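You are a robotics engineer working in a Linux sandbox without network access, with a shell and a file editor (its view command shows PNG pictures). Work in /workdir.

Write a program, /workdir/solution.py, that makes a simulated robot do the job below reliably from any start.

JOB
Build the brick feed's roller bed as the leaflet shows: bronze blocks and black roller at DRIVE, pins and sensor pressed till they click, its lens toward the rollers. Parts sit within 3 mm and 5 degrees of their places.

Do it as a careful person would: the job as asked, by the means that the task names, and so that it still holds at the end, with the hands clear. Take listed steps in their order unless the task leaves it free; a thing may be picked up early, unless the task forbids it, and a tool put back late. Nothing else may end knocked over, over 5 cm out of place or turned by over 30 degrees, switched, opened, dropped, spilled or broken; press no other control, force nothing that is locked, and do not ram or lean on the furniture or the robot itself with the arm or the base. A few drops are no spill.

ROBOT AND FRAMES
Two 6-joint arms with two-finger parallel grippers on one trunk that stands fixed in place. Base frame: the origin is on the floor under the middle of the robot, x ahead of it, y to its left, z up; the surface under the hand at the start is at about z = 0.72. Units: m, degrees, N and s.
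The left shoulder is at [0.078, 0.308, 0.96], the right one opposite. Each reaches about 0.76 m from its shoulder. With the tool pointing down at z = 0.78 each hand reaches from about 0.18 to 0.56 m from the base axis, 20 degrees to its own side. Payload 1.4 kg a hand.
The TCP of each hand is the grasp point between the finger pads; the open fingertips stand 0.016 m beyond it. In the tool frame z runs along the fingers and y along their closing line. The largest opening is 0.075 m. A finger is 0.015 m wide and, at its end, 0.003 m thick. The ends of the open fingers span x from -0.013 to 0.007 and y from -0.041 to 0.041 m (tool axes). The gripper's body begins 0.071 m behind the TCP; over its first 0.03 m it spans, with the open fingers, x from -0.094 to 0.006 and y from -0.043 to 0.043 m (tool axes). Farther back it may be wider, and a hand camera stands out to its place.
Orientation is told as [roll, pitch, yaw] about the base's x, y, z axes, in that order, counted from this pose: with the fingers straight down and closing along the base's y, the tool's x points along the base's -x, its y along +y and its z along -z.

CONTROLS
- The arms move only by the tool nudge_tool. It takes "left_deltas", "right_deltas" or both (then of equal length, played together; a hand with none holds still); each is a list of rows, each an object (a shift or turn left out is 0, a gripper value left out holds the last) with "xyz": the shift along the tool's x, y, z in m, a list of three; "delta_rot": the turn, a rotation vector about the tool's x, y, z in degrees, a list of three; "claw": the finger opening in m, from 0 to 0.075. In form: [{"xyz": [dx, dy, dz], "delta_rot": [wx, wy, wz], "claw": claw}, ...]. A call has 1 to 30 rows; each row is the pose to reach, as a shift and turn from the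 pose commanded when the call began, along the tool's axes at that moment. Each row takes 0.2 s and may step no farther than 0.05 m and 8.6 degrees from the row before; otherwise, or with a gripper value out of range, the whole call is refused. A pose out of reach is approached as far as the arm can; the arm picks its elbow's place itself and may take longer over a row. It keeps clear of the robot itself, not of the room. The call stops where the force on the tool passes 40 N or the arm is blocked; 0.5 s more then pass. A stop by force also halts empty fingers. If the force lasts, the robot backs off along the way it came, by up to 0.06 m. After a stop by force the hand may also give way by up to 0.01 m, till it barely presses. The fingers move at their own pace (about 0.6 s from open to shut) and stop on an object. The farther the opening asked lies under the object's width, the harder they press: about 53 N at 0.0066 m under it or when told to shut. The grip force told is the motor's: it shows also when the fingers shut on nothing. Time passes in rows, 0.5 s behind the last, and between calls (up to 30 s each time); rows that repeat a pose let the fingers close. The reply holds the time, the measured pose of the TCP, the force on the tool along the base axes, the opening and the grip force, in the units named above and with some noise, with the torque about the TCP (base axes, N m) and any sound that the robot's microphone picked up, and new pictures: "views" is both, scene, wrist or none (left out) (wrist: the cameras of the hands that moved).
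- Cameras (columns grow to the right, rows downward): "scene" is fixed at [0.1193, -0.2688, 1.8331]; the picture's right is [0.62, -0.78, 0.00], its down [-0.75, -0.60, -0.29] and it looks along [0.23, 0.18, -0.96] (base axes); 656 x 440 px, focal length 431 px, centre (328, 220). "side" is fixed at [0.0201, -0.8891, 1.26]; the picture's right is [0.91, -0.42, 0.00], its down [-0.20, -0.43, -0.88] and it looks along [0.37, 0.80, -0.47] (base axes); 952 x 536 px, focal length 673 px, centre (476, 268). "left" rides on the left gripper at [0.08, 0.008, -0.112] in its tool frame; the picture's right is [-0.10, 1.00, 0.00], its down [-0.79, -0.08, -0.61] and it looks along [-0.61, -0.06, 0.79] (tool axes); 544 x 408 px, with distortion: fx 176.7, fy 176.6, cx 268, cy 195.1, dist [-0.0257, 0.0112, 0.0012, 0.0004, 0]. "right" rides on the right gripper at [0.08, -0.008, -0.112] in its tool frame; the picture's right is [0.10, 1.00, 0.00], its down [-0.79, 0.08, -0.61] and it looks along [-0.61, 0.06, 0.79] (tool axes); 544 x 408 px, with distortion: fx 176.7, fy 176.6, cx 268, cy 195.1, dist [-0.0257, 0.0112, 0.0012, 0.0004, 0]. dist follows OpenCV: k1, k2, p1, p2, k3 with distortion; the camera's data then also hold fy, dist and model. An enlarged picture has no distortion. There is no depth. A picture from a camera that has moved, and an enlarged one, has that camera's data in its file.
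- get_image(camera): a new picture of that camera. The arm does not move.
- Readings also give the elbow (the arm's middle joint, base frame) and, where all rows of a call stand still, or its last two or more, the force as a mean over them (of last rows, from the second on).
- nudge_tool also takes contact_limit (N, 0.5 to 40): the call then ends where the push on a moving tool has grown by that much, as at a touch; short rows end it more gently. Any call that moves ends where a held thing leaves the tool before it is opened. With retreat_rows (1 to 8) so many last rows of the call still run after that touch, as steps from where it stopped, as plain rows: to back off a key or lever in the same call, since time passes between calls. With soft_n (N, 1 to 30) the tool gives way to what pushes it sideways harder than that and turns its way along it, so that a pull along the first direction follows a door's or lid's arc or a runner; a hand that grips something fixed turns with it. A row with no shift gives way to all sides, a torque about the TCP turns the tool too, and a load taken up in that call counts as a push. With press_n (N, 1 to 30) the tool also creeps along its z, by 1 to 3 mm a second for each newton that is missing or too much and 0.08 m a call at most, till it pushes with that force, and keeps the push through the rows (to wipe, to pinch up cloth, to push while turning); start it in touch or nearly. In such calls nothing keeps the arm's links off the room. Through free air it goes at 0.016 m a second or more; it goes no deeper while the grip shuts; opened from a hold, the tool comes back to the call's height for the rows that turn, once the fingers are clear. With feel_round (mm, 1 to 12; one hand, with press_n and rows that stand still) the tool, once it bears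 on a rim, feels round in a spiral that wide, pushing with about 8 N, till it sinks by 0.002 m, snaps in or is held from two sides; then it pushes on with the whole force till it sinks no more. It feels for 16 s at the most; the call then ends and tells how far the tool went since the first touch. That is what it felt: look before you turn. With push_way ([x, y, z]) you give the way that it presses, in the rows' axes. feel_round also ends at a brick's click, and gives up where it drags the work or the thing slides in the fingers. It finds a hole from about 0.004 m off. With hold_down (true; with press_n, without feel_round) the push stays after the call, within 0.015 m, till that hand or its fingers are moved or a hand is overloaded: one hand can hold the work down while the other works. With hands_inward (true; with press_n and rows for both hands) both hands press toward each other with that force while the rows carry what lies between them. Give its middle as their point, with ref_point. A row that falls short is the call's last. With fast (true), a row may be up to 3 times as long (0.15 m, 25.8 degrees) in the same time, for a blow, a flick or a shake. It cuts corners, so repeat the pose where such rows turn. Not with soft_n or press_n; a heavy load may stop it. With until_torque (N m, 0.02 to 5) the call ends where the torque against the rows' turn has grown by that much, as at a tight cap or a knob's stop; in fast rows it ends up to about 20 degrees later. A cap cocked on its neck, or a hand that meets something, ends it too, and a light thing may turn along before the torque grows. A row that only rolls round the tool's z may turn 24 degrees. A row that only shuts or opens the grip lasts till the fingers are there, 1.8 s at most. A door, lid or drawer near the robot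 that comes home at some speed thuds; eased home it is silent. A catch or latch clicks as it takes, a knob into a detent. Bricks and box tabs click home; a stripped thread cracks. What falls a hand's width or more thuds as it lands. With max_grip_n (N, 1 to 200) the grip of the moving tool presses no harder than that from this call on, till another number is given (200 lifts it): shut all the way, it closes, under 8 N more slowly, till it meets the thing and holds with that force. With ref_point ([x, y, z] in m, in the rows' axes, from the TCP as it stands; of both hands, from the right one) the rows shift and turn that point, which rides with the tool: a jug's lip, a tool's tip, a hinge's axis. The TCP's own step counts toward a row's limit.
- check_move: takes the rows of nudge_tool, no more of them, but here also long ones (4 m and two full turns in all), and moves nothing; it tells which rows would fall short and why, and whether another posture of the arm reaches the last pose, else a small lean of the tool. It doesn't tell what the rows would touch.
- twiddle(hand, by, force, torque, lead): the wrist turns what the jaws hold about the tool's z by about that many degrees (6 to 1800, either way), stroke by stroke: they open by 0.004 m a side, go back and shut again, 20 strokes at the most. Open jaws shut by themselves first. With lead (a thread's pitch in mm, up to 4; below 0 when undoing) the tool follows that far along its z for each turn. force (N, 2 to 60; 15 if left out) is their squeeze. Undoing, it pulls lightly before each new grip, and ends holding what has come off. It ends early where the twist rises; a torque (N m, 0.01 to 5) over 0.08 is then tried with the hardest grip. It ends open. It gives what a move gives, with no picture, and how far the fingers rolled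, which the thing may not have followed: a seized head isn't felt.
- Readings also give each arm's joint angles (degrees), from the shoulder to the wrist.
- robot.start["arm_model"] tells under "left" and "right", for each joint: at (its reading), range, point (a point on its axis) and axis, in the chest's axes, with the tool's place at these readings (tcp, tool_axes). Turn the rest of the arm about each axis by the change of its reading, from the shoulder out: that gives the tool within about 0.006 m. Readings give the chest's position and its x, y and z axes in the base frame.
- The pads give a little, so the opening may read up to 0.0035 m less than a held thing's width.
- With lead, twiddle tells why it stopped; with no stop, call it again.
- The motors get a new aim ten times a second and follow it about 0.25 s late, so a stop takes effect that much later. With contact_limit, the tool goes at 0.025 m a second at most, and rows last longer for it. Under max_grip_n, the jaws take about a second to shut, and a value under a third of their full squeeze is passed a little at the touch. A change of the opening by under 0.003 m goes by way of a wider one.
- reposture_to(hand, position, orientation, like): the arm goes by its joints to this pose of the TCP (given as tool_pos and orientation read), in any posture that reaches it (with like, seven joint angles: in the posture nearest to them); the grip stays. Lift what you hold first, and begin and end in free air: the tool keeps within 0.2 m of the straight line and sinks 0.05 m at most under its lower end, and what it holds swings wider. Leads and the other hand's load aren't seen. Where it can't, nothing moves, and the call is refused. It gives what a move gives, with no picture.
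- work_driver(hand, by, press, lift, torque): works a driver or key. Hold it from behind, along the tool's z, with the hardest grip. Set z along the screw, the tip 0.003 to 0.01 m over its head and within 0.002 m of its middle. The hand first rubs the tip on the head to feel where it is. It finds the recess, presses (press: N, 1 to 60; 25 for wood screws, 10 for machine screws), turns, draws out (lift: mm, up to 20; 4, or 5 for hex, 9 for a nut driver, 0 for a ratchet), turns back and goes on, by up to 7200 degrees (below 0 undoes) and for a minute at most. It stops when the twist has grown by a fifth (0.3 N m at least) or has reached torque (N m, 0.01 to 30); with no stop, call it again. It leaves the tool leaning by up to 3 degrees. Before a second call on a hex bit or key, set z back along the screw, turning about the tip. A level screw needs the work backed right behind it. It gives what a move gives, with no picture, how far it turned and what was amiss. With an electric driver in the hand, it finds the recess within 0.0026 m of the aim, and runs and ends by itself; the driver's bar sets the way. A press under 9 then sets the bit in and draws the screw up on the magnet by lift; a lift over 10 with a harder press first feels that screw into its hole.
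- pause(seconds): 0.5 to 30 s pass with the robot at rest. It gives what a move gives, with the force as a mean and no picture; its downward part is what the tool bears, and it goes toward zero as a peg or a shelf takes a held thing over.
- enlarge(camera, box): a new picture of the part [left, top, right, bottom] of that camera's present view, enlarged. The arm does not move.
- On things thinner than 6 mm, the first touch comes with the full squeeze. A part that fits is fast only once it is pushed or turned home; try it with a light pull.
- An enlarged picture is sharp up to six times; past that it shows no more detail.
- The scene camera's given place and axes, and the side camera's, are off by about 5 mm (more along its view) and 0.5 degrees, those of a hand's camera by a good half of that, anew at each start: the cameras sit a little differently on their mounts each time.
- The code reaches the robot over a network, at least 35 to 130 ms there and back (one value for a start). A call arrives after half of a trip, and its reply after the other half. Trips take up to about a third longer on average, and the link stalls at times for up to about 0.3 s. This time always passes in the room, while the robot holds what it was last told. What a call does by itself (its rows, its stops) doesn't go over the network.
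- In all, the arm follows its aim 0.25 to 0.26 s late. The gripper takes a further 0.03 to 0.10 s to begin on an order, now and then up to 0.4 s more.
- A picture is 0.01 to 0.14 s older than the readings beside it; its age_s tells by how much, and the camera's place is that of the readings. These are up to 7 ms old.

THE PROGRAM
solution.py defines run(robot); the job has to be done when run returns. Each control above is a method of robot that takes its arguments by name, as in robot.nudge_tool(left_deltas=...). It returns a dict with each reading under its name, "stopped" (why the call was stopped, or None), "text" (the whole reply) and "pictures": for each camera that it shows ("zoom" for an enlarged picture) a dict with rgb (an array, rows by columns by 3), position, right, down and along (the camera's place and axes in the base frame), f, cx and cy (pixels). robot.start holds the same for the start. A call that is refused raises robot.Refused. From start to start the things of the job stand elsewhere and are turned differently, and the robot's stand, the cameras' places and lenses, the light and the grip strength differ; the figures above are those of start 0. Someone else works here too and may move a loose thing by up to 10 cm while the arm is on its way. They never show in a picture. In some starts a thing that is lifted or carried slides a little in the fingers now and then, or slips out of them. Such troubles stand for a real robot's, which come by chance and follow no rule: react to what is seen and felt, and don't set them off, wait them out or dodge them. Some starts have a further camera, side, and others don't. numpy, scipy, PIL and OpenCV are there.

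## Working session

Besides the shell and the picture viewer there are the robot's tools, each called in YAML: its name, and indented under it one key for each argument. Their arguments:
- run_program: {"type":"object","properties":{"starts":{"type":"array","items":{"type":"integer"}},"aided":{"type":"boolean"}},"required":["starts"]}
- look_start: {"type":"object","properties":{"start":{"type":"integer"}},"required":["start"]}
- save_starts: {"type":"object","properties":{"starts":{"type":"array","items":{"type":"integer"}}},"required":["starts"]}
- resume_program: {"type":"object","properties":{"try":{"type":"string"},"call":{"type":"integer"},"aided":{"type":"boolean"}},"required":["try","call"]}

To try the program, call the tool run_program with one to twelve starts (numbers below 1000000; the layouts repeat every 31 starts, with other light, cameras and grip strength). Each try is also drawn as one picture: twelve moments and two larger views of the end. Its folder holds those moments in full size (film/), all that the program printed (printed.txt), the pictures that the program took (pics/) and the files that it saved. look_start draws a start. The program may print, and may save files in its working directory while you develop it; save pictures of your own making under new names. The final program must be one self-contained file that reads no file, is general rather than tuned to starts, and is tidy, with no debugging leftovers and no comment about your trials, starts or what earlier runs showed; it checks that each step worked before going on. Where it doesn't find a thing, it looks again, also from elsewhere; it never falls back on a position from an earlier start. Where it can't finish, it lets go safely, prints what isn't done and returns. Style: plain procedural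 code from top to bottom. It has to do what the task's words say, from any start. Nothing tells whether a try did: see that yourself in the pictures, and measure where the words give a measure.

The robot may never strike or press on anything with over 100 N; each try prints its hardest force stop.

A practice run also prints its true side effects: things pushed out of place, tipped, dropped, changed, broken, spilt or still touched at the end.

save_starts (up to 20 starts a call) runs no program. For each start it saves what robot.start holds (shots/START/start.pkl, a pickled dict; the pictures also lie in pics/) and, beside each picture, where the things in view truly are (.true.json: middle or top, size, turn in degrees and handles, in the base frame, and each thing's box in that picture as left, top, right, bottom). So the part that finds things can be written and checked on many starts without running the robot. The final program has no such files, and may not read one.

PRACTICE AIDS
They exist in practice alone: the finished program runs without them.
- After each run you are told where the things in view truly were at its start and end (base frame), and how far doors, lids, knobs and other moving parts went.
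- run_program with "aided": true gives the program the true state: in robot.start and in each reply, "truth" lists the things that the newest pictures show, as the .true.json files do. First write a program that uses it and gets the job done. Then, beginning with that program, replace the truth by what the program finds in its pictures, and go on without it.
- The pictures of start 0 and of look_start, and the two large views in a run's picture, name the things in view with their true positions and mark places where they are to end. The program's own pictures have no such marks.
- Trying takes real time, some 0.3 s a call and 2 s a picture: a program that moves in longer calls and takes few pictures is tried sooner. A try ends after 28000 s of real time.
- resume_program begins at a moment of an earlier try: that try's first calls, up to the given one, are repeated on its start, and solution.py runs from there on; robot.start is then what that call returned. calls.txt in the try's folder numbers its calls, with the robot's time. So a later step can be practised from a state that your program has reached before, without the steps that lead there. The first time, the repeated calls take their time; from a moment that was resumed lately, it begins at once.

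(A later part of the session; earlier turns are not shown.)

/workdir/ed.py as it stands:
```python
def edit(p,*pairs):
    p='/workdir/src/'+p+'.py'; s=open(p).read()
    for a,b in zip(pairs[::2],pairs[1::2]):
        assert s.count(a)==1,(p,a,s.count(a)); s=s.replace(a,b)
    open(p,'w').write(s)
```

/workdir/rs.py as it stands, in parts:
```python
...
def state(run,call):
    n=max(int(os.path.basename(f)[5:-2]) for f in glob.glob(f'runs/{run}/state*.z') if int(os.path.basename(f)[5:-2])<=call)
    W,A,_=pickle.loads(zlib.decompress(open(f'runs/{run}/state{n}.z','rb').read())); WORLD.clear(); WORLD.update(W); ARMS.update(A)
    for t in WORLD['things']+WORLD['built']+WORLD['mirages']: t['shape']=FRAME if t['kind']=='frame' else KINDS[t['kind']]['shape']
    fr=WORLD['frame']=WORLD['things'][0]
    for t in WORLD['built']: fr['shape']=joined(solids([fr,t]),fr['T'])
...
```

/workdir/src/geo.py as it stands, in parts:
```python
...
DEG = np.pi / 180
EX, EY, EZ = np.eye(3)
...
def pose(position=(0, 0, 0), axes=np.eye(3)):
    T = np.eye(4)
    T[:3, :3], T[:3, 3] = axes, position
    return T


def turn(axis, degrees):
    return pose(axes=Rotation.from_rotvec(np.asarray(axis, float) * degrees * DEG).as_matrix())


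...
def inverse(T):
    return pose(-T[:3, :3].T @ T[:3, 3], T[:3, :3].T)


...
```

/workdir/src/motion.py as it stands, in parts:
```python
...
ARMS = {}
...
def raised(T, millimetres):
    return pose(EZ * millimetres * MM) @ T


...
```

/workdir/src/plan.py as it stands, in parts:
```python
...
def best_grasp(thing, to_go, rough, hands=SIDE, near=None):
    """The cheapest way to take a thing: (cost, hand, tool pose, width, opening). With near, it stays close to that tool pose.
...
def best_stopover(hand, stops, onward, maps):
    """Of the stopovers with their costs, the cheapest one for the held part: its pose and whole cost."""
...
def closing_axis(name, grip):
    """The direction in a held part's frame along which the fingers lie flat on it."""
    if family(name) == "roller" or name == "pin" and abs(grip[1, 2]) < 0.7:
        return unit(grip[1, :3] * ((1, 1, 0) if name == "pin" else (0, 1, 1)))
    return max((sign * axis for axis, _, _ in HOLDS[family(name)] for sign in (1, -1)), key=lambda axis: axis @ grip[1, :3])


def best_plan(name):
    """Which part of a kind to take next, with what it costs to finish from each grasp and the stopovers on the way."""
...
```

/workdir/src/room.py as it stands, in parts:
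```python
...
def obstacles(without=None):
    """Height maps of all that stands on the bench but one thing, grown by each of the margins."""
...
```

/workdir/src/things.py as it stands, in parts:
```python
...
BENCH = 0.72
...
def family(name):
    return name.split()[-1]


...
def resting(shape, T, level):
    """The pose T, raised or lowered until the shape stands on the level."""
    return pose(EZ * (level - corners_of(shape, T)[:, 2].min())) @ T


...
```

run_program:
  starts: [2,3,6,14,17,19]

```text
start 2: the program ran to its end; ended at 1718 s after 883 calls; force stops 0; side effects: none; picture: runs/017_start2/film.png
truly, at the start (base frame, m): bronze bearing block middle [0.369, 0.157, 0.733], turned 122.0 degrees; bronze bearing block middle [0.353, 0.209, 0.733], turned 8.0 degrees; nylon bearing block middle [0.53, 0.245, 0.733], turned 106.0 degrees; nylon bearing block middle [0.499, 0.196, 0.733], turned -131.0 degrees; nylon bearing block middle [0.606, 0.296, 0.733], turned 64.0 degrees; nylon bearing block middle [0.616, 0.219, 0.733], turned -118.0 degrees; nylon bearing block middle [0.667, 0.297, 0.733], turned 73.0 degrees; nylon bearing block middle [0.695, 0.211, 0.733], turned -75.0 degrees; drive roller middle [0.46, -0.331, 0.74], turned 180.0 degrees; steel roller middle [0.527, -0.325, 0.74], turned 180.0 degrees; steel roller middle [0.593, -0.325, 0.74], turned 180.0 degrees; steel roller middle [0.66, -0.325, 0.74], turned 180.0 degrees; keeper bar middle [0.555, 0.15, 0.733], turned 1.0 degrees; keeper bar middle [0.56, 0.109, 0.733], turned 0.0 degrees; lock pin middle [0.471, 0.067, 0.728], turned 177.0 degrees; lock pin middle [0.326, -0.01, 0.728], turned -112.0 degrees
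truly, at the end (base frame, m): bronze bearing block middle [0.5, 0.029, 0.763], turned 90.0 degrees; bronze bearing block middle [0.64, 0.029, 0.763], turned 90.0 degrees; nylon bearing block middle [0.5, -0.03, 0.763], turned 90.0 degrees; nylon bearing block middle [0.5, -0.09, 0.763], turned 90.0 degrees; nylon bearing block middle [0.5, -0.15, 0.763], turned -90.0 degrees; nylon bearing block middle [0.64, -0.15, 0.763], turned 90.0 degrees; nylon bearing block middle [0.64, -0.09, 0.763], turned -90.0 degrees; nylon bearing block middle [0.64, -0.03, 0.763], turned -90.0 degrees; drive roller middle [0.575, 0.029, 0.767], turned -90.0 degrees; steel roller middle [0.569, -0.15, 0.767], turned 90.0 degrees; steel roller middle [0.569, -0.09, 0.767], turned 90.0 degrees; steel roller middle [0.57, -0.03, 0.767], turned -90.0 degrees; keeper bar middle [0.501, -0.06, 0.781], turned -90.0 degrees; keeper bar middle [0.64, -0.061, 0.781], turned -90.0 degrees; lock pin middle [0.5, 0.062, 0.785], turned 10.0 degrees; lock pin middle [0.64, 0.062, 0.785], turned 5.0 degrees
Trying again: stopped in row 4 (right hand): the arm was blocked; the commanded pose is now the measured one
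Trying again: a pin does not go in
Trying again: the fingers missed a pin
Trying again: a pin does not go in
Trying again: a pin does not go in
Trying again: stopped in row 6 (right hand): the held thing left the tool; the commanded pose is now the measured one
Trying again: a sensor can't be reached
Trying again: a sensor can't be reached
Trying again: a sensor can't be reached
Trying again: a sensor can't be reached
Trying again: a sensor can't be reached
Not done: 1 x sensor

start 3: the program ran to its end; ended at 1575 s after 818 calls; force stops 0; side effects: none; picture: runs/017_start3/film.png
truly, at the start (base frame, m): bronze bearing block middle [0.249, 0.157, 0.733], turned -130.0 degrees; bronze bearing block middle [0.309, 0.127, 0.733], turned 2.0 degrees; nylon bearing block middle [0.433, 0.256, 0.733], turned 109.0 degrees; nylon bearing block middle [0.434, 0.207, 0.733], turned -84.0 degrees; nylon bearing block middle [0.682, 0.32, 0.733], turned -23.0 degrees; nylon bearing block middle [0.556, 0.24, 0.733], turned -79.0 degrees; nylon bearing block middle [0.632, 0.301, 0.733], turned 69.0 degrees; nylon bearing block middle [0.629, 0.21, 0.733], turned 53.0 degrees; drive roller middle [0.41, -0.331, 0.74], turned 180.0 degrees; steel roller middle [0.477, -0.325, 0.74], turned 180.0 degrees; steel roller middle [0.543, -0.325, 0.74], turned 180.0 degrees; steel roller middle [0.61, -0.325, 0.74], turned 180.0 degrees; keeper bar middle [0.492, 0.158, 0.733], turned -1.0 degrees; keeper bar middle [0.499, 0.105, 0.733], turned 3.0 degrees; lock pin middle [0.383, 0.068, 0.728], turned 45.0 degrees; lock pin middle [0.28, -0.043, 0.728], turned 87.0 degrees
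truly, at the end (base frame, m): bronze bearing block middle [0.59, 0.03, 0.763], turned 90.0 degrees; bronze bearing block middle [0.45, 0.03, 0.763], turned -90.0 degrees; nylon bearing block middle [0.45, -0.03, 0.763], turned 90.0 degrees; nylon bearing block middle [0.45, -0.09, 0.763], turned -90.0 degrees; nylon bearing block middle [0.45, -0.15, 0.763], turned -90.0 degrees; nylon bearing block middle [0.59, -0.09, 0.763], turned 90.0 degrees; nylon bearing block middle [0.59, -0.15, 0.763], turned -90.0 degrees; nylon bearing block middle [0.59, -0.03, 0.763], turned 90.0 degrees; drive roller middle [0.526, 0.03, 0.767], turned -90.0 degrees; steel roller middle [0.519, -0.15, 0.767], turned 90.0 degrees; steel roller middle [0.519, -0.03, 0.767], turned 90.0 degrees; steel roller middle [0.519, -0.09, 0.767], turned -90.0 degrees; keeper bar middle [0.45, -0.06, 0.781], turned -90.0 degrees; keeper bar middle [0.59, -0.06, 0.781], turned 90.0 degrees; lock pin middle [0.45, 0.062, 0.785], turned 177.0 degrees; lock pin middle [0.59, -0.182, 0.785], turned 108.0 degrees
Trying again: a nylon block does not go in
The roller bed is built.

start 6: the program ran to its end; ended at 2053 s after 1057 calls; force stops 0; side effects: none; picture: runs/017_start6/film.png
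truly, at the start (base frame, m): bronze bearing block middle [0.224, 0.197, 0.733], turned 161.0 degrees; bronze bearing block middle [0.329, 0.221, 0.733], turned -126.0 degrees; nylon bearing block middle [0.54, 0.266, 0.733], turned 22.0 degrees; nylon bearing block middle [0.506, 0.21, 0.733], turned -92.0 degrees; nylon bearing block middle [0.697, 0.293, 0.733], turned -125.0 degrees; nylon bearing block middle [0.616, 0.232, 0.733], turned -21.0 degrees; nylon bearing block middle [0.609, 0.297, 0.733], turned 146.0 degrees; nylon bearing block middle [0.682, 0.2, 0.733], turned -24.0 degrees; drive roller middle [0.46, -0.331, 0.74], turned 180.0 degrees; steel roller middle [0.527, -0.325, 0.74], turned 180.0 degrees; steel roller middle [0.593, -0.325, 0.74], turned 180.0 degrees; steel roller middle [0.66, -0.325, 0.74], turned 180.0 degrees; keeper bar middle [0.56, 0.155, 0.733], turned 0.0 degrees; keeper bar middle [0.56, 0.109, 0.733], turned 0.0 degrees; lock pin middle [0.357, -0.004, 0.728], turned -147.0 degrees; lock pin middle [0.428, 0.073, 0.728], turned -106.0 degrees
truly, at the end (base frame, m): bronze bearing block middle [0.64, 0.03, 0.763], turned -90.0 degrees; bronze bearing block middle [0.5, 0.03, 0.763], turned 90.0 degrees; nylon bearing block middle [0.5, -0.03, 0.763], turned -90.0 degrees; nylon bearing block middle [0.5, -0.15, 0.763], turned -90.0 degrees; nylon bearing block middle [0.64, -0.09, 0.763], turned 90.0 degrees; nylon bearing block middle [0.64, -0.15, 0.763], turned -90.0 degrees; nylon bearing block middle [0.64, -0.03, 0.763], turned 90.0 degrees; nylon bearing block middle [0.5, -0.09, 0.763], turned 90.0 degrees; drive roller middle [0.577, 0.03, 0.767], turned 90.0 degrees; steel roller middle [0.569, -0.15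, 0.767], turned 90.0 degrees; steel roller middle [0.57, -0.09, 0.767], turned -90.0 degrees; steel roller middle [0.57, -0.03, 0.767], turned -90.0 degrees; keeper bar middle [0.5, -0.061, 0.781], turned -90.0 degrees; keeper bar middle [0.64, -0.061, 0.781], turned -90.0 degrees; lock pin middle [0.64, -0.182, 0.785], turned 124.0 degrees; lock pin middle [0.5, 0.062, 0.785], turned -10.0 degrees
Trying again: a nylon block does not go in
Trying again: stopped in row 9 (right hand): the held thing left the tool; the commanded pose is now the measured one
Trying again: stopped in row 19 (right hand): the held thing left the tool; the commanded pose is now the measured one
Trying again: a pin is not where it was
Trying again: a pin does not go in
Trying again: a pin does not go in
Trying again: a pin does not go in
Trying again: a pin does not go in
Trying again: a pin does not go in
Trying again: a pin does not go in
Trying again: a pin does not go in
Not done: 1 x pin, 1 x sensor

start 14: the program ran to its end; ended at 1379 s after 665 calls; force stops 0; side effects: none; picture: runs/017_start14/film.png
truly, at the start (base frame, m): bronze bearing block middle [0.276, 0.258, 0.733], turned 99.0 degrees; bronze bearing block middle [0.351, 0.304, 0.733], turned -87.0 degrees; nylon bearing block middle [0.504, 0.325, 0.733], turned -85.0 degrees; nylon bearing block middle [0.449, 0.293, 0.733], turned -82.0 degrees; nylon bearing block middle [0.583, 0.405, 0.733], turned -38.0 degrees; nylon bearing block middle [0.404, 0.276, 0.733], turned 147.0 degrees; nylon bearing block middle [0.74, 0.328, 0.733], turned 90.0 degrees; nylon bearing block middle [0.535, 0.267, 0.733], turned -121.0 degrees; drive roller middle [0.41, -0.281, 0.74], turned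 180.0 degrees; steel roller middle [0.477, -0.275, 0.74], turned 180.0 degrees; steel roller middle [0.543, -0.275, 0.74], turned 180.0 degrees; steel roller middle [0.61, -0.275, 0.74], turned 180.0 degrees; keeper bar middle [0.517, 0.21, 0.733], turned 0.0 degrees; keeper bar middle [0.5, 0.154, 0.733], turned 3.0 degrees; lock pin middle [0.197, 0.049, 0.728], turned 21.0 degrees; lock pin middle [0.274, -0.003, 0.728], turned -155.0 degrees
truly, at the end (base frame, m): bronze bearing block middle [0.59, 0.08, 0.763], turned -90.0 degrees; bronze bearing block middle [0.45, 0.08, 0.763], turned 90.0 degrees; nylon bearing block middle [0.45, 0.02, 0.763], turned -90.0 degrees; nylon bearing block middle [0.59, 0.02, 0.763], turned -90.0 degrees; nylon bearing block middle [0.59, -0.04, 0.763], turned -90.0 degrees; nylon bearing block middle [0.45, -0.04, 0.763], turned 90.0 degrees; nylon bearing block middle [0.59, -0.1, 0.763], turned -90.0 degrees; nylon bearing block middle [0.45, -0.1, 0.763], turned 90.0 degrees; drive roller middle [0.527, 0.08, 0.767], turned -90.0 degrees; steel roller middle [0.519, -0.1, 0.767], turned 90.0 degrees; steel roller middle [0.52, 0.02, 0.767], turned 90.0 degrees; steel roller middle [0.52, -0.04, 0.767], turned 90.0 degrees; keeper bar middle [0.45, -0.01, 0.781], turned -90.0 degrees; keeper bar middle [0.59, -0.01, 0.781], turned 90.0 degrees; lock pin middle [0.45, 0.112, 0.785], turned 113.0 degrees; lock pin middle [0.59, 0.112, 0.785], turned 26.0 degrees
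The roller bed is built.

start 17: the program ran to its end; ended at 1390 s after 683 calls; force stops 0; side effects: none; picture: runs/017_start17/film.png
truly, at the start (base frame, m): bronze bearing block middle [0.394, 0.222, 0.733], turned 0.0 degrees; bronze bearing block middle [0.303, 0.078, 0.733], turned 145.0 degrees; nylon bearing block middle [0.454, 0.143, 0.733], turned -20.0 degrees; nylon bearing block middle [0.595, 0.203, 0.733], turned -173.0 degrees; nylon bearing block middle [0.643, 0.239, 0.733], turned 96.0 degrees; nylon bearing block middle [0.53, 0.159, 0.733], turned 122.0 degrees; nylon bearing block middle [0.581, 0.273, 0.733], turned -155.0 degrees; nylon bearing block middle [0.692, 0.182, 0.733], turned -81.0 degrees; drive roller middle [0.41, -0.381, 0.74], turned 180.0 degrees; steel roller middle [0.477, -0.375, 0.74], turned 180.0 degrees; steel roller middle [0.543, -0.375, 0.74], turned 180.0 degrees; steel roller middle [0.61, -0.375, 0.74], turned 180.0 degrees; keeper bar middle [0.51, 0.105, 0.733], turned 0.0 degrees; keeper bar middle [0.521, 0.062, 0.733], turned -1.0 degrees; lock pin middle [0.41, 0.006, 0.728], turned -169.0 degrees; lock pin middle [0.424, -0.081, 0.728], turned -142.0 degrees
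truly, at the end (base frame, m): bronze bearing block middle [0.59, -0.02, 0.763], turned -90.0 degrees; bronze bearing block middle [0.45, -0.02, 0.763], turned 90.0 degrees; nylon bearing block middle [0.45, -0.08, 0.763], turned -90.0 degrees; nylon bearing block middle [0.45, -0.14, 0.763], turned 90.0 degrees; nylon bearing block middle [0.59, -0.08, 0.763], turned 90.0 degrees; nylon bearing block middle [0.59, -0.2, 0.763], turned 90.0 degrees; nylon bearing block middle [0.45, -0.2, 0.763], turned 90.0 degrees; nylon bearing block middle [0.59, -0.14, 0.763], turned 90.0 degrees; drive roller middle [0.526, -0.02, 0.767], turned -90.0 degrees; steel roller middle [0.519, -0.2, 0.767], turned 90.0 degrees; steel roller middle [0.521, -0.14, 0.767], turned 90.0 degrees; steel roller middle [0.519, -0.08, 0.767], turned 90.0 degrees; keeper bar middle [0.59, -0.11, 0.781], turned 90.0 degrees; keeper bar middle [0.45, -0.11, 0.781], turned -90.0 degrees; lock pin middle [0.45, 0.012, 0.785], turned -18.0 degrees; lock pin middle [0.59, -0.232, 0.785], turned 170.0 degrees
The roller bed is built.

start 19: the program ran to its end; ended at 1927 s after 930 calls; force stops 0; side effects: none; picture: runs/017_start19/film.png
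truly, at the start (base frame, m): bronze bearing block middle [0.231, 0.231, 0.733], turned -109.0 degrees; bronze bearing block middle [0.375, 0.257, 0.733], turned -155.0 degrees; nylon bearing block middle [0.544, 0.301, 0.733], turned -17.0 degrees; nylon bearing block middle [0.43, 0.251, 0.733], turned -86.0 degrees; nylon bearing block middle [0.666, 0.357, 0.733], turned 145.0 degrees; nylon bearing block middle [0.486, 0.254, 0.733], turned -60.0 degrees; nylon bearing block middle [0.676, 0.288, 0.733], turned 62.0 degrees; nylon bearing block middle [0.475, 0.307, 0.733], turned 143.0 degrees; drive roller middle [0.41, -0.281, 0.74], turned 180.0 degrees; steel roller middle [0.477, -0.275, 0.74], turned 180.0 degrees; steel roller middle [0.543, -0.275, 0.74], turned 180.0 degrees; steel roller middle [0.61, -0.275, 0.74], turned 180.0 degrees; keeper bar middle [0.506, 0.201, 0.733], turned 3.0 degrees; keeper bar middle [0.491, 0.15, 0.733], turned -1.0 degrees; lock pin middle [0.32, 0.063, 0.728], turned -6.0 degrees; lock pin middle [0.406, 0.083, 0.728], turned 30.0 degrees
truly, at the end (base frame, m): bronze bearing block middle [0.59, 0.08, 0.763], turned -90.0 degrees; bronze bearing block middle [0.45, 0.08, 0.763], turned 90.0 degrees; nylon bearing block middle [0.45, -0.101, 0.763], turned -90.0 degrees; nylon bearing block middle [0.59, 0.02, 0.763], turned -90.0 degrees; nylon bearing block middle [0.59, -0.1, 0.763], turned 90.0 degrees; nylon bearing block middle [0.45, -0.04, 0.763], turned -90.0 degrees; nylon bearing block middle [0.59, -0.04, 0.763], turned 90.0 degrees; nylon bearing block middle [0.45, 0.02, 0.763], turned 90.0 degrees; drive roller middle [0.526, 0.081, 0.767], turned -90.0 degrees; steel roller middle [0.521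, 0.02, 0.767], turned 90.0 degrees; steel roller middle [0.52, -0.101, 0.767], turned 90.0 degrees; steel roller middle [0.521, -0.04, 0.767], turned 90.0 degrees; keeper bar middle [0.59, -0.01, 0.781], turned -90.0 degrees; keeper bar middle [0.451, -0.01, 0.781], turned -90.0 degrees; lock pin middle [0.59, 0.112, 0.785], turned 10.0 degrees; lock pin middle [0.45, 0.112, 0.785], turned 80.0 degrees
Trying again: stopped in row 10 (left hand): the held thing left the tool; the commanded pose is now the measured one
Trying again: a pin does not go in
Trying again: a pin does not go in
Trying again: a pin does not go in
Trying again: a pin does not go in
Trying again: a pin does not go in
Trying again: a pin does not go in
Trying again: a pin does not go in
The roller bed is built.
```

```bash
cd /workdir; cat mc.txt; grep -v "  see" runs/017_start19/log.txt | awk '/plan pin/{f=1} f' | cut -c1-150 | head -120
```

```text
3 pin 0.8615384615384616 0.9307692307692308 0.9384615384615385
14 pin 0.8692307692307693 0.9230769230769231 0.9307692307692308
1 nylon block 0.9230769230769231 0.9846153846153847 1.0
6 nylon block 0.8307692307692308 0.9461538461538461 0.9615384615384616
1 (0.52,-0.01) br: ny: dr: st: ba: pi:..3.5ls(26/9)3.6rs(-11/-10) se: 107s
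2 (0.57,-0.05) br: ny: dr: st: ba: pi:...3.3ls(29/0) se: 54s
14 (0.53,-0.01) br: ny: dr: st: ba: pi:..2.4ls(-25/0)3.7rs(-14/-10) se: 75s
15 (0.54,-0.06) br: ny: dr: st: ba: pi:...3.5rs(24/0) se: 57s
16 (0.51,-0.22) br: ny: dr: st: ba: pi:.2.1rs(0/0)3.3rs(10/0)4.5rs(14/0) se: 79s
17 (0.52,-0.11) br: ny: dr: st: ba: pi:...3.2rs(39/0) se: 97s
19 (0.53,0.00) br: ny: dr: st: ba: pi:..4.4ls(30/0)5.2rR(11/-9) se: 106s
453 plan pin 0 0.29 [327.9  67.6 727.6]
455 TAKE left 0.32 lean 29.34 cant 0.15 open 32.40 q [ 59.   65.3  70.4  65.3 110.7 -33.7]
459 grasp miss [ 0.2 -0.9  0.5  0.1 -0.1  0. ]
460   > nudge_tool l {'max_grip_n': 40} F [-0.3  0.5  0.4] w 14.70 g 38.10  
462 in hand [ 0.2 -1.4  5.7  0.8  0.1 -0. ]
462 PUT left 0.23 [ 70.  122.   77.5   0.    0.  -80. ] q [  8.5  56.2  74.3  17.7  36.8 -56. ]
468 in hand [-0.4 -1.7 -0.3 -0.1  0.  -0.2]
469 hover [0. 0. 0.] [-0.  -0.3 24.3] F [-0.6  0.6  0.4] turn [-0.   0.2 -0.1]
470 push 16.50 [0. 0. 0.] -> [-0.9  0.  15.1] F [-1.2 -0.6  0.9]
471 push 13.00 [ 0. -0. -1.] -> [-0.9  0.7 12.4] F [-1.1  0.4  1.5]
472 push 13.00 [ 0. -0. -3.] -> [-1.3  0.4 10.1] F [ 0.3 -0.6  3.1]
473 press 3 [-0.1  0.3  1.9] F [-0.2  0.4  5.2]
474 press 7 [-0.4  0.3 -0.8] F [ 1.5 -0.4  8.6]
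475 press 11 [-1.8  0.7 -4.1] F [ 0.3 -1.4 10.3]
476   > nudge_tool l {} F [ 2.8  0.2 15.2] w 14.60 g 37.60  heard: snap
476 press 15 [-2.2  1.1 -9.7] F [ 2.8  0.2 15.2]
479   > nudge_tool l {'max_grip_n': 200} F [0.1 1.4 0.1] w 23.80 g 0.20  
482 seat [-0.5  2.3  0.7  0.3 -0.3 -0.1]
482 gap 1.14 True
482 gap 1.14 True
482 BUILT pin
482 checkpoint
482 plan pin 0 0.36 [ 386.3 -130.8  727.7]
486 TAKE right 0.40 lean 35.37 cant -0.16 open 32.40 q [ 26.3  29.3 141.3 -24.4  92.4   6.7]
490 grasp miss [-1.3 -0.2 -0.5 -0.2  0.5 -0. ]
491   > nudge_tool r {'max_grip_n': 40} F [-0.8 -0.9  1.2] w 14.70 g 35.90  
493 in hand [ 2.5  0.6  0.1  0.4 -1.5 -0.4]
493 PUT right 0.47 [  70.  -122.    77.5    0.     0.    80. ] q [ -0.3  68.8  63.6  35.   35.2 110.1]
499 in hand [ 0.1 -0.1  0.3 -0.3 -0.3 -0.1]
501 hover [0. 0. 0.] [ 0.1  0.7 25. ] F [-1.   0.6  0.4] turn [-0.  -0.1  0.1]
502 push 16.50 [0. 0. 0.] -> [-0.5  0.7 14.7] F [-2.5  0.7  2. ]
503 push 13.00 [ 0. -0. -1.] -> [-0.9  1.4 11.1] F [1.4 0.4 1.8]
504 press 3 [-0.1  0.2  2.2] F [-1.7 -0.3  4.5]
505 press 7 [-0.2 -0.2 -1.2] F [-2.  -0.4  7.9]
506   > nudge_tool r {} F [ 0.1  0.3 11.3] w 14.60 g 35.10  heard: snap
506 press 11 [-0.8  0.3 -7.5] F [ 0.1  0.3 11.3]
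509   > nudge_tool r {'max_grip_n': 200} F [ 0.6 -1.  -0.3] w 23.40 g 0.10  
512 seat [-0.8 -0.5  2.3  1.2 -0.9 -0.1]
512 gap 1.29 True
512 gap 1.29 True
512 BUILT pin
512 checkpoint
512 plan pin 0 5.20 [419.5  89.1 727.7]
512 plan pin 1 4.43 [419.5  89.1 727.7]
516 TAKE left 6.97 lean 31.42 cant 0.03 open 22.00 q [ 31.4  36.7 119.7  -7.3  78.4 -24.9]
516 checkpoint
516 plan pin 0 5.22 [420.9  88.1 727.6]
516 plan pin 1 4.77 [420.9  88.1 727.6]
516 plan pin 2 4.77 [420.9  88.1 727.6]
521 TAKE right 4.75 lean 9.73 cant 0.00 open 15.00 q [ 49.4  75.2  37.1  62.9  82.1 -51.7]
527 grasp miss [ 1.7  0.7  1.5  0.3 -0.2 -0.1]
528   > nudge_tool r {'max_grip_n': 40} F [-2.1 -2.3  0.7] w 4.40 g 35.70  
530 in hand [ 2.  -4.4  4.4 -6.2 -2.3  0.4]
530 direct inf roundabout inf
530 MISHAP a pin does not go in
532   > nudge_tool r {'contact_limit': 30} F [0.4 0.4 0.1] w 4.40 g 35.80  
534 in hand [-0.3 -0.1 -0.2 -0.  -0.  -0.2]
536 in hand [-0.2 -0.1  0.5 -0.  -0.2 -0.2]
538 set down [-2.8 -2.   0.9 -0.7  0.8 -0.2]
540   > nudge_tool r {'max_grip_n': 200} F [ 0.  -0.2 -0.5] w 13.40 g 0.10  
557 plan pin 0 4.60 [419.3  79.1 727.8]
557 plan pin 1 3.63 [419.3  79.1 727.8]
560 TAKE left 3.21 lean 25.00 cant 0.07 open 22.00 q [ 32.9  40.7 107.8  11.1  75.  -44. ]
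564 grasp miss [ 1.9 -1.6  1.4 -0.2 -0.2 -0.1]
565   > nudge_tool l {'max_grip_n': 40} F [0.2 0.  0.6] w 14.70 g 34.20  
567 in hand [-0.4  0.2 -0.2 -0.6  0.6  0.3]
567 direct inf roundabout 1.32
569 in hand [-0.  -0.2 -0.1  0.2  0.3 -0. ]
571 set down [-0.6  1.7  2.9  0.2  0.2  0.1]
573   > nudge_tool l {'max_grip_n': 200} F [ 0.4 -0.6 -0.1] w 23.80 g 0.00  
574 checkpoint
574 plan pin 0 0.29 [319.5 -58.9 727.8]
578 TAKE right 0.37 lean 32.86 cant -0.85 open 32.40 q [ 18.8  43.  124.2  13.4  56.9  96.4]
583 grasp miss [ 1.2  0.   0.2  0.  -0.3 -0. ]
584   > nudge_tool r {'max_grip_n': 40} F [-1.4  0.   0.7] w 14.80 g 36.50  
586 in hand [-0.4  0.6  2.6 -4.9 -1.3 -0. ]
586 PUT right 0.13 [-70.  122.   77.5   0.    0.    0. ] q [ 56.3  52.5  80.7   9.4 132.4  43.9]
592 in hand [-0.2 -0.6 -0.2  0.2 -0.3  0.2]
595 hover [0. 0. 0.] [ 0.4 -0.3 25. ] F [ 0.1 -1.2  0.5] turn [-0. -0.  0.]
596 push 16.50 [0. 0. 0.] -> [ 0.  -0.5 17.8] F [-0.7  0.4  1.2]
597 push 13.00 [-0.  0. -1.] -> [-1.2 -0.3 14.2] F [-0.8  0.1  1.9]
598 push 13.00 [ 0.  0. -3.] -> [-2.1 -0.1 12.4] F [0.3 0.1 4.9]
603 hover [-2.3 -0.1  0. ] [-2.6  0.7 24.7] F [ 0.  -0.8  0.4] turn [ 0.1 -0.1  0.1]
604 push 16.50 [0. 0. 0.] -> [-2.   0.2 17.6] F [-0.3 -0.7  2.4]
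605 push 13.00 [-0. -0. -1.] -> [-3.6 -0.9 11. ] F [ 0.1 -0.3  1.3]
606 press 3 [0.5 0.5 5.3] F [-1.2 -1.5  5. ]
607 press 7 [-0.2  0.7  3.4] F [-1.3 -2.4  8.9]
608   > nudge_tool r {} F [ 0.   0.5 11.3] w 14.90 g 35.80  heard: snap
608 press 11 [-0.7 -0.5 -2.6] F [ 0.   0.5 11.3]
611   > nudge_tool r {'max_grip_n': 200} F [ 0.4  0.4 -0.7] w 23.80 g 0.10  
614 seat [ 0.3 -0.2 -0.1 -0.2 -0.4  0. ]
614 gap 0.33 True
614 gap 0.33 True
614 BUILT pin
614 checkpoint
614 plan pin 0 inf [416.2  -4.1 727.7]
614 plan pin 1 5.24 [416.2  -4.1 727.7]
614 plan pin 2 5.24 [416.2  -4.1 727.7]
616 TAKE right 7.70 lean 10.92 cant -9.92 open 18.00 q [ 45.3  55.5  78.7  37.3  95.3 -33.6]
616 checkpoint
616 plan pin 0 6.52 [417.4  -5.2 727.5]
616 plan pin 1 6.52 [417.4  -5.2 727.5]
616 plan pin 2 6.52 [417.4  -5.2 727.5]
618 TAKE right 8.16 lean 18.48 cant -9.91 open 15.00 q [ 43.   50.2  90.   22.9  92.9 -20.7]
618 checkpoint
618 plan pin 0 inf [416.8  -4.3 727.3]
618 plan pin 1 6.91 [416.8  -4.3 727.3]
618 plan pin 2 6.91 [416.8  -4.3 727.3]
620 TAKE right 6.74 lean 25.49 cant -19.82 open 12.00 q [ 46.8  51.6  89.1  21.8 107.8  -6.2]
625 grasp miss [-0.5 -0.4  1.2 -0.1 -0.2  0. ]
626   > nudge_tool r {'max_grip_n': 40} F [ 0.7 -0.5  3.4] w 4.40 g 35.70  
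628 in hand [-1.5 -1.9  2.7 -1.2  0.1 -0.4]
628 direct inf roundabout inf
628 MISHAP a pin does not go in
630   > nudge_tool r {'contact_limit': 30} F [-0.2  0.  -1. ] w 4.40 g 35.20  
632 in hand [-0.9 -0.3 -0.2  0.1  0.4 -0. ]
634 in hand [ 0.6  0.1 -0.4  0.3  0.  -0. ]
636 set down [-2.4  0.2  0.2 -0.1  0.2  0.1]
638   > nudge_tool r {'max_grip_n': 200} F [0.3 0.4 0.3] w 13.60 g 0.00  
655 plan pin 0 inf [413.9  -6.3 727.7]
```

```bash
cd /workdir && grep -v "  see" runs/017_start19/log.txt | awk '$1>=655' | grep -E "plan|TAKE|direct|MISHAP|BUILT|PUT|in hand" | cut -c1-130 | head -70; echo; grep -v "  see" runs/017_start6/log.txt | awk '/plan pin/{f=1} f' | grep -E "plan|TAKE|direct|MISHAP|BUILT|PUT" | cut -c1-130 | head -70
```

```text
655 plan pin 0 inf [413.9  -6.3 727.7]
655 plan pin 1 7.30 [413.9  -6.3 727.7]
655 plan pin 2 7.30 [413.9  -6.3 727.7]
658 TAKE left 7.35 lean 24.69 cant -19.73 open 12.00 q [ 44.   43.6 104.6  10.4 109.6  94.8]
668 in hand [-1.7 -0.8  1.8  0.4 -0.2 -0. ]
668 direct inf roundabout inf
668 MISHAP a pin does not go in
672 in hand [ 0.1  0.1 -0.1 -0.  -0.3 -0.1]
674 in hand [-0.2 -0.1  0.  -0.2  0.1  0. ]
695 plan pin 0 inf [413.4  -5.6 727.7]
695 plan pin 1 7.61 [413.4  -5.6 727.7]
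695 plan pin 2 7.61 [413.4  -5.6 727.7]
698 TAKE right 7.66 lean 14.62 cant -0.02 open 18.00 q [ 39.9  53.2  82.4  34.6  80.5 -36.7]
706 in hand [-0.1 -2.8  1.4 -0.1 -0.4 -0. ]
706 direct inf roundabout inf
706 MISHAP a pin does not go in
710 in hand [ 0.2 -0.3  0.  -0.3 -0.9  0.3]
712 in hand [ 0.1  0.1 -0.2  0.  -0.2 -0.2]
733 plan pin 0 inf [414.   -9.6 727.7]
733 plan pin 1 3.71 [414.   -9.6 727.7]
736 TAKE right 3.38 lean 14.59 cant 0.03 open 15.90 q [ 39.5  52.7  83.2  34.3  80.4 -37.1]
742 in hand [-0.2 -2.8  1.  -0.5  0.   0.2]
742 direct inf roundabout inf
742 MISHAP a pin does not go in
746 in hand [ 0.2  0.  -0.2 -0.1 -0.2 -0.1]
748 in hand [ 0.   0.3  0.2  0.2  0.2 -0.1]
769 plan pin 0 inf [411.4 -15.3 727.7]
769 plan pin 1 5.69 [411.4 -15.3 727.7]
769 plan pin 2 5.69 [411.4 -15.3 727.7]
772 TAKE right 5.81 lean 9.43 cant 0.09 open 12.00 q [ 40.5  55.1  78.4  40.5  84.  -35.7]
779 in hand [-0.1 -1.8  1.1 -0.6 -0.8  0.4]
779 direct inf roundabout inf
779 MISHAP a pin does not go in
783 in hand [ 0.3 -0.2  0.2 -0.3 -0.5  0.1]
785 in hand [-0.1  0.3 -0.1  0.1 -0.4 -0.2]
806 plan pin 0 inf [412.8 -17.1 727.7]
806 plan pin 1 6.69 [412.8 -17.1 727.7]
806 plan pin 2 6.69 [412.8 -17.1 727.7]
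809 TAKE right 6.80 lean 9.38 cant 0.11 open 12.00 q [ 40.2  55.1  78.4  40.6  84.  -36.1]
816 in hand [ 0.4 -1.5  1.  -0.7 -0.2  0.1]
816 direct inf roundabout inf
816 MISHAP a pin does not go in
820 in hand [ 0.2 -0.1  0.3  0.1 -0.  -0.2]
822 in hand [-0.5  0.3 -0.6  0.   0.3 -0. ]
843 plan pin 0 inf [412.3 -19.7 727.8]
843 plan pin 1 7.06 [412.3 -19.7 727.8]
843 plan pin 2 7.06 [412.3 -19.7 727.8]
846 TAKE left 6.90 lean 20.20 cant -0.32 open 45.00 q [ 47.4  51.5  85.4  26.7 108.2  48.9]
855 in hand [ -6.8   2.2   3.4   0.5   2.8 -12.9]
855 direct inf roundabout 1.30
857 in hand [-0.3  0.2  0.2 -0.   1.4  0.3]
862 plan pin 0 0.30 [318.7 -57.2 727.8]
866 TAKE right 0.39 lean 28.66 cant 7.66 open 32.40 q [ 22.1  37.9 132.3   0.3  63.1 100.4]
874 in hand [-0.2 -0.3  1.3 -0.9 -1.  -0.5]
874 PUT right 0.39 [ -70.  -122.    77.5    0.     0.     0. ] q [ 20.3  27.3 143.  -47.4  81.7  -1.7]
880 in hand [ 0.2 -0.3  0.1 -1.1  0.5  1.2]
896 BUILT pin
896 plan sensor 0 1.54 [248.4  43.8 740.5]
899 TAKE right 1.51 lean 40.17 cant -0.53 open 42.40 q [  49.6   46.5   95.7   53.    52.  -109.2]
906 in hand [ 4.9 -1.4  1.  -0.  -0.6  0.8]
906 PUT right 0.49 [102.   0.  71.   0.   0. 180.] q [ 30.8  73.7  32.4  38.7 109.6  28.4]
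912 in hand [-1.8  0.1  0.5 -0.  -0.4 -0.1]
924 BUILT sensor

648 plan pin 0 0.34 [356.   13.6 727.9]
651 TAKE right 0.33 lean 30.15 cant 0.02 open 32.40 q [ 63.5  68.2  64.9  60.6 118.  -62.8]
661 PUT right 0.22 [  70.  -122.    77.5    0.     0.    30. ] q [  7.8  48.   95.1 -20.   72.3 -18.2]
700 BUILT pin
700 plan pin 0 7.36 [ 465.7 -131.3  727.7]
700 plan pin 1 1.55 [ 465.7 -131.3  727.7]
702 TAKE right 1.59 lean 29.07 cant 0.43 open 28.50 q [ 25.9  38.3 115.8  -3.1 102.9  15.8]
709 direct inf roundabout 1.33
710 MISHAP stopped in row 19 (right hand): the held thing left the tool; the commanded pose is now the measured one
726 plan pin 0 0.49 [ 356.9 -159.2  727.9]
729 MISHAP a pin is not where it was
745 plan pin 0 0.40 [384.4 -81.2 727.8]
748 TAKE right 0.46 lean 30.83 cant 3.56 open 32.40 q [ 54.3  53.1  98.1  37.5 121.  -82. ]
758 PUT right 0.38 [ -70.  -122.    77.5    0.     0.    70. ] q [  1.1  39.3 103.6  17.1  39.  -73.9]
791 BUILT pin
791 plan pin 0 0.50 [421.6  86.5 727.8]
794 TAKE left 0.56 lean 34.43 cant 0.00 open 28.50 q [ 34.6  37.6 121.5 -11.  100.   15.5]
802 PUT left 0.26 [ -70.   122.    77.5   -0.    -0.  -100. ] q [ 8.1 68.2 64.6 52.3 33.6 86.2]
821 BUILT pin
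821 plan pin 0 inf [479.  -57.4 728.1]
821 plan pin 1 1.90 [479.  -57.4 728.1]
824 TAKE left 2.15 lean 46.21 cant -0.08 open 25.90 q [ 49.8  59.   80.8   8.3 124.3  41.6]
832 direct inf roundabout inf
832 MISHAP a pin does not go in
856 plan pin 0 inf [477.5 -61.6 728.2]
856 plan pin 1 2.07 [477.5 -61.6 728.2]
859 TAKE left 2.63 lean 51.14 cant 0.25 open 22.40 q [ 46.1  51.   99.9 -19.3 105.8  13.1]
870 direct inf roundabout inf
870 MISHAP a pin does not go in
894 plan pin 0 inf [477.2 -63.  728.2]
894 plan pin 1 2.44 [477.2 -63.  728.2]
897 TAKE left 2.50 lean 55.93 cant 0.21 open 22.40 q [ 38.1  51.4 104.5 -29.7  74.9 -10.5]
904 direct inf roundabout inf
904 MISHAP a pin does not go in
928 plan pin 0 inf [478.2 -64.2 728.2]
928 plan pin 1 2.66 [478.2 -64.2 728.2]
931 TAKE left 3.03 lean 45.93 cant -0.03 open 18.50 q [ 51.9  70.9  49.1  47.  134.   70.6]
940 direct inf roundabout inf
940 MISHAP a pin does not go in
964 plan pin 0 inf [476.4 -60.2 728.2]
964 plan pin 1 2.81 [476.4 -60.2 728.2]
967 TAKE right 3.00 lean 54.74 cant 0.25 open 18.50 q [ 23.5  41.  127.3 -41.1  68.4 -23.3]
974 direct inf roundabout inf
974 MISHAP a pin does not go in
998 plan pin 0 inf [477.  -60.6 728.2]
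998 plan pin 1 3.07 [477.  -60.6 728.2]
1001 TAKE left 3.41 lean 41.22 cant -0.24 open 28.50 q [ 48.   58.3  80.   10.1 116.6  35.9]
1009 direct inf roundabout inf
1009 MISHAP a pin does not go in
1033 plan pin 0 inf [474.2 -60.2 728.2]
1033 plan pin 1 2.97 [474.2 -60.2 728.2]
1036 TAKE right 3.31 lean 44.82 cant 0.30 open 15.90 q [ 21.1  42.6 108.4  -1.8  56.  -51.8]
1044 direct inf roundabout inf
1044 MISHAP a pin does not go in
```

View /workdir/mc_pin.png

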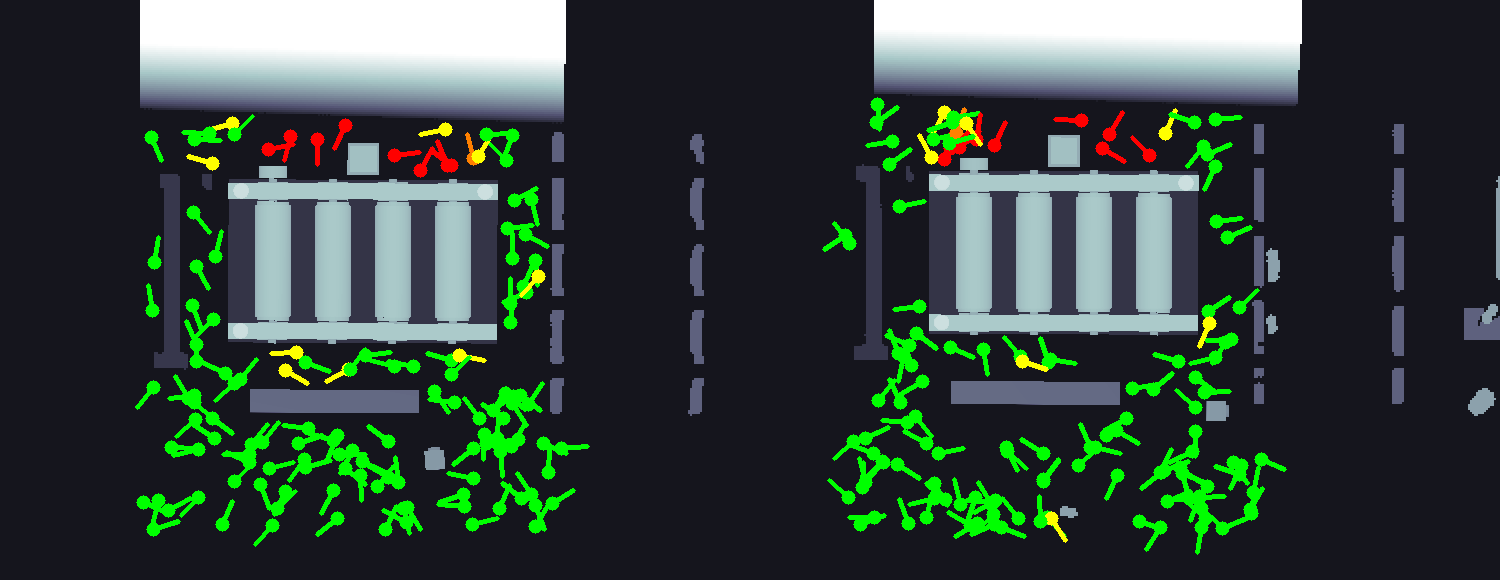

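```bash
cd /workdir && export OMP_NUM_THREADS=1 && cat > x.py <<'EOF'
exec(open('rs.py').read())
for run,call in (('017_start6',821),('017_start19',512)):
    state(run,call)
    thing,to_go,rough,stops,onward=best_plan('pin'); c,h,tool,w,o=best_grasp(thing,to_go,rough)
    print(c,h,w,len(stops),np.isfinite(onward).sum())
    arm=ARMS[h]; arm.update(held=thing,grip=inverse(tool)@thing['T'],width=w); maps=obstacles(thing)
    print(arm['grip'],closing_axis('pin',arm['grip']))
    print(best_stopover(h,stops,onward,maps))
EOF
python x.py;  grep -v "  see" runs/017_start6/log.txt | awk '$1>=821 && $1<=845' | cut -c1-130
```

```text
1.899181765317917 left 16 336 336
[[ 0.71 -0.    0.71  0.  ]
 [ 0.    1.    0.   -0.  ]
 [-0.71  0.    0.71  0.01]
 [ 0.    0.    0.    1.  ]] [0. 1. 0.]
(array([[ 0.34, -0.  ,  0.94,  0.36],
       [ 0.  ,  1.  ,  0.  ,  0.  ],
       [-0.94,  0.  ,  0.34,  0.73],
       [ 0.  ,  0.  ,  0.  ,  1.  ]]), inf)
4.431146821379661 left 36 336 336
[[ 0.49 -0.75 -0.43  0.  ]
 [ 0.    0.5  -0.87 -0.01]
 [ 0.87  0.43  0.25  0.01]
 [ 0.    0.    0.    1.  ]] [-0. -0. -1.]
(array([[-0.  ,  0.97, -0.26,  0.32],
       [-0.  , -0.26, -0.97,  0.06],
       [-1.  ,  0.  ,  0.  ,  0.73],
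       [ 0.  ,  0.  ,  0.  ,  1.  ]]), 1.3292446981132708)
821 seat [ 0.2  0.2  1.1  0.1  0.5 -0.1]
821 gap 0.60 True
821 gap 0.60 True
821 BUILT pin
821 checkpoint
821 plan pin 0 inf [479.  -57.4 728.1]
821 plan pin 1 1.90 [479.  -57.4 728.1]
824 TAKE left 2.15 lean 46.21 cant -0.08 open 25.90 q [ 49.8  59.   80.8   8.3 124.3  41.6]
829 grasp miss [ 0.7 -0.2 -0.6  0.1 -0.1 -0.1]
830   > nudge_tool l {'max_grip_n': 40} F [ 1.  -0.2  0.9] w 14.90 g 34.40  stops so far: 1
832 in hand [ 0.4  0.5  0.8 -0.1  1.3  1.2]
832 direct inf roundabout inf
832 MISHAP a pin does not go in
834   > nudge_tool l {'contact_limit': 30} F [ 1.   1.2 -1. ] w 14.90 g 33.90  stops so far: 1
836 in hand [-0.6 -0.6 -0.2 -0.2  0.7 -0.1]
838 in hand [ 0.7  0.4  0.1  0.3 -0.7  0.6]
840 set down [-0.8 -2.4  0.9 -0.3 -0.2 -0.2]
842   > nudge_tool l {'max_grip_n': 200} F [ 0.9 -0.6  0.7] w 24.00 g 0.10  stops so far: 1
```

```bash
cd /workdir && export OMP_NUM_THREADS=1 && python - <<'EOF'
from ed import edit
edit('plan','''    endwise = name == "pin" and axis[2] != 0
    square = pose(axes=Rotation.align_vectors([EY], [axis])[0].as_matrix()) if family(name) in ("pin", "roller") and not endwise else np.eye(4)
''','''    endwise, along = name == "pin" and axis[2] != 0, EZ if name == "pin" else EX
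    level = np.arctan2(np.cross(axis, EY) @ along, axis @ EY) / DEG
    rolls = [turn(along, level + half) for half in (0, 180)] if family(name) in ("pin", "roller") and not endwise else [np.eye(4)]
''','''    ways = [(T @ square @ turn(axis, tilt), cost + abs(tilt) / 50 * (not endwise)) for T, cost in zip(stops, onward) if np.isfinite(cost) for tilt in tilts]
''','''    turns = [(roll @ turn(axis, tilt), abs(tilt) / 50 * (not endwise)) for roll in rolls for tilt in tilts]
    ways = [(T @ step, cost + more) for T, cost in zip(stops, onward) if np.isfinite(cost) for step, more in turns]
''','[(raised(T, 4), cost) for T, cost in ways]','[(raised(resting(shape, T, BENCH), 5), cost) for T, cost in ways]')
EOF
python x.py | grep -A4 array | tail -12; grep -v "  see" runs/017_start2/log.txt | awk '/plan pin/{f=1} f' | grep -E "plan|TAKE|direct|MISHAP|BUILT|PUT" | cut -c1-130 | head -60
```

```text
(array([[ 0.09,  0.87,  0.49,  0.36],
       [ 0.15, -0.5 ,  0.85,  0.06],
       [ 0.98,  0.  , -0.17,  0.73],
       [ 0.  ,  0.  ,  0.  ,  1.  ]]), 1.5444467732213205)
4.431146821379661 left 36 336 336
--
(array([[-0.  ,  0.97, -0.26,  0.32],
       [-0.  , -0.26, -0.97,  0.06],
       [-1.  ,  0.  ,  0.  ,  0.73],
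       [ 0.  ,  0.  ,  0.  ,  1.  ]]), 1.3292446981132708)
511 plan pin 0 0.61 [ 445.6 -156.1  728.3]
516 TAKE right 0.72 lean 39.79 cant -1.60 open 25.90 q [   8.3   46.5  100.3   34.7   50.8 -101.3]
525 PUT right 0.19 [ -70.  -122.    77.5    0.     0.    90. ] q [ -6.6  48.3 101.2  22.6  40.4  94. ]
548 BUILT pin
548 plan pin 0 1.27 [473.9  85.9 727.6]
552 TAKE left 1.34 lean 31.67 cant 9.81 open 25.90 q [ 23.8  45.  101.9  11.3  64.3 -68.6]
559 PUT left 0.24 [-70.  122.   77.5   0.    0.  -80. ] q [  7.1  59.   88.2  20.8  28.6 102.1]
579 BUILT pin
579 plan pin 0 2.10 [319.1   1.7 727.9]
579 plan pin 1 1.29 [319.1   1.7 727.9]
581 TAKE left 1.40 lean 0.08 cant -0.02 open 32.40 q [47.8 52.  85.8 41.  88.8 24.6]
592 direct inf roundabout inf
592 MISHAP a pin does not go in
618 plan pin 0 2.32 [316.6   3.  727.8]
618 plan pin 1 1.29 [316.6   3.  727.8]
621 TAKE right 1.30 lean 1.00 cant 0.20 open 32.40 q [  57.2   40.4  107.8   28.    89.4 -102.1]
628 direct inf roundabout 1.29
636 plan pin 0 0.29 [300.2  59.6 727.8]
640 TAKE left 0.35 lean 31.99 cant -0.29 open 32.40 q [27.8 56.  93.1 48.2 62.  51.2]
647 PUT left 0.14 [ 70.  122.   77.5   0.    0.  -60. ] q [ 14.2  59.1  70.8   0.7  52.4 -30. ]
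670 BUILT pin
670 plan pin 0 inf [464.3 -36.1 727.6]
670 plan pin 1 3.33 [464.3 -36.1 727.6]
672 TAKE left 3.73 lean 30.00 cant -0.98 open 46.95 q [ 45.3  58.1  75.2  21.6 107.9  36.8]
677 MISHAP the fingers missed a pin
696 plan pin 0 inf [453.5 -44.8 728. ]
696 plan pin 1 5.98 [453.5 -44.8 728. ]
696 plan pin 2 5.98 [453.5 -44.8 728. ]
698 TAKE right 7.29 lean 11.04 cant 5.89 open 15.00 q [ 30.2  47.9  92.   32.1 100.7 101.3]
709 direct inf roundabout inf
709 MISHAP a pin does not go in
734 plan pin 0 inf [453.9 -43.8 727.6]
734 plan pin 1 7.14 [453.9 -43.8 727.6]
734 plan pin 2 7.14 [453.9 -43.8 727.6]
736 TAKE right 7.21 lean 10.82 cant 9.85 open 12.00 q [28.7 45.  99.3 22.8 96.4 99.4]
746 direct inf roundabout inf
746 MISHAP a pin does not go in
771 plan pin 0 5.60 [461.2 -39.3 727.7]
771 plan pin 1 5.60 [461.2 -39.3 727.7]
771 plan pin 2 5.60 [461.2 -39.3 727.7]
774 TAKE right 5.75 lean 20.08 cant -0.17 open 22.00 q [ 36.1  58.7  70.1  53.7 109.3 108.2]
783 PUT right 0.86 [  70.  -122.    78.2   -3.5    4.2   79.9] q [-7.  83.2 39.9 43.6 24.5 97.6]
806 BUILT pin
806 plan sensor 0 inf [ 313.8 -170.8  740.9]
806 plan sensor 1 1.90 [ 313.8 -170.8  740.9]
809 TAKE right 2.28 lean 0.83 cant -0.25 open 38.50 q [ 18.5  24.6 132.2  19.9  89.7  66.1]
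814 MISHAP stopped in row 6 (right hand): the held thing left the tool; the commanded pose is now the measured one
831 plan sensor 0 inf [ 332.7 -192.7  729.7]
831 plan sensor 1 inf [ 332.7 -192.7  729.7]
831 plan sensor 2 inf [ 332.7 -192.7  729.7]
831 MISHAP a sensor can't be reached
844 plan sensor 0 inf [ 332.7 -192.7  729.7]
844 plan sensor 1 inf [ 332.7 -192.7  729.7]
844 plan sensor 2 inf [ 332.7 -192.7  729.7]
844 MISHAP a sensor can't be reached
857 plan sensor 0 inf [ 332.7 -192.7  729.7]
857 plan sensor 1 inf [ 332.7 -192.7  729.7]
857 plan sensor 2 inf [ 332.7 -192.7  729.7]
857 MISHAP a sensor can't be reached
870 plan sensor 0 inf [ 332.6 -192.7  729.7]
```

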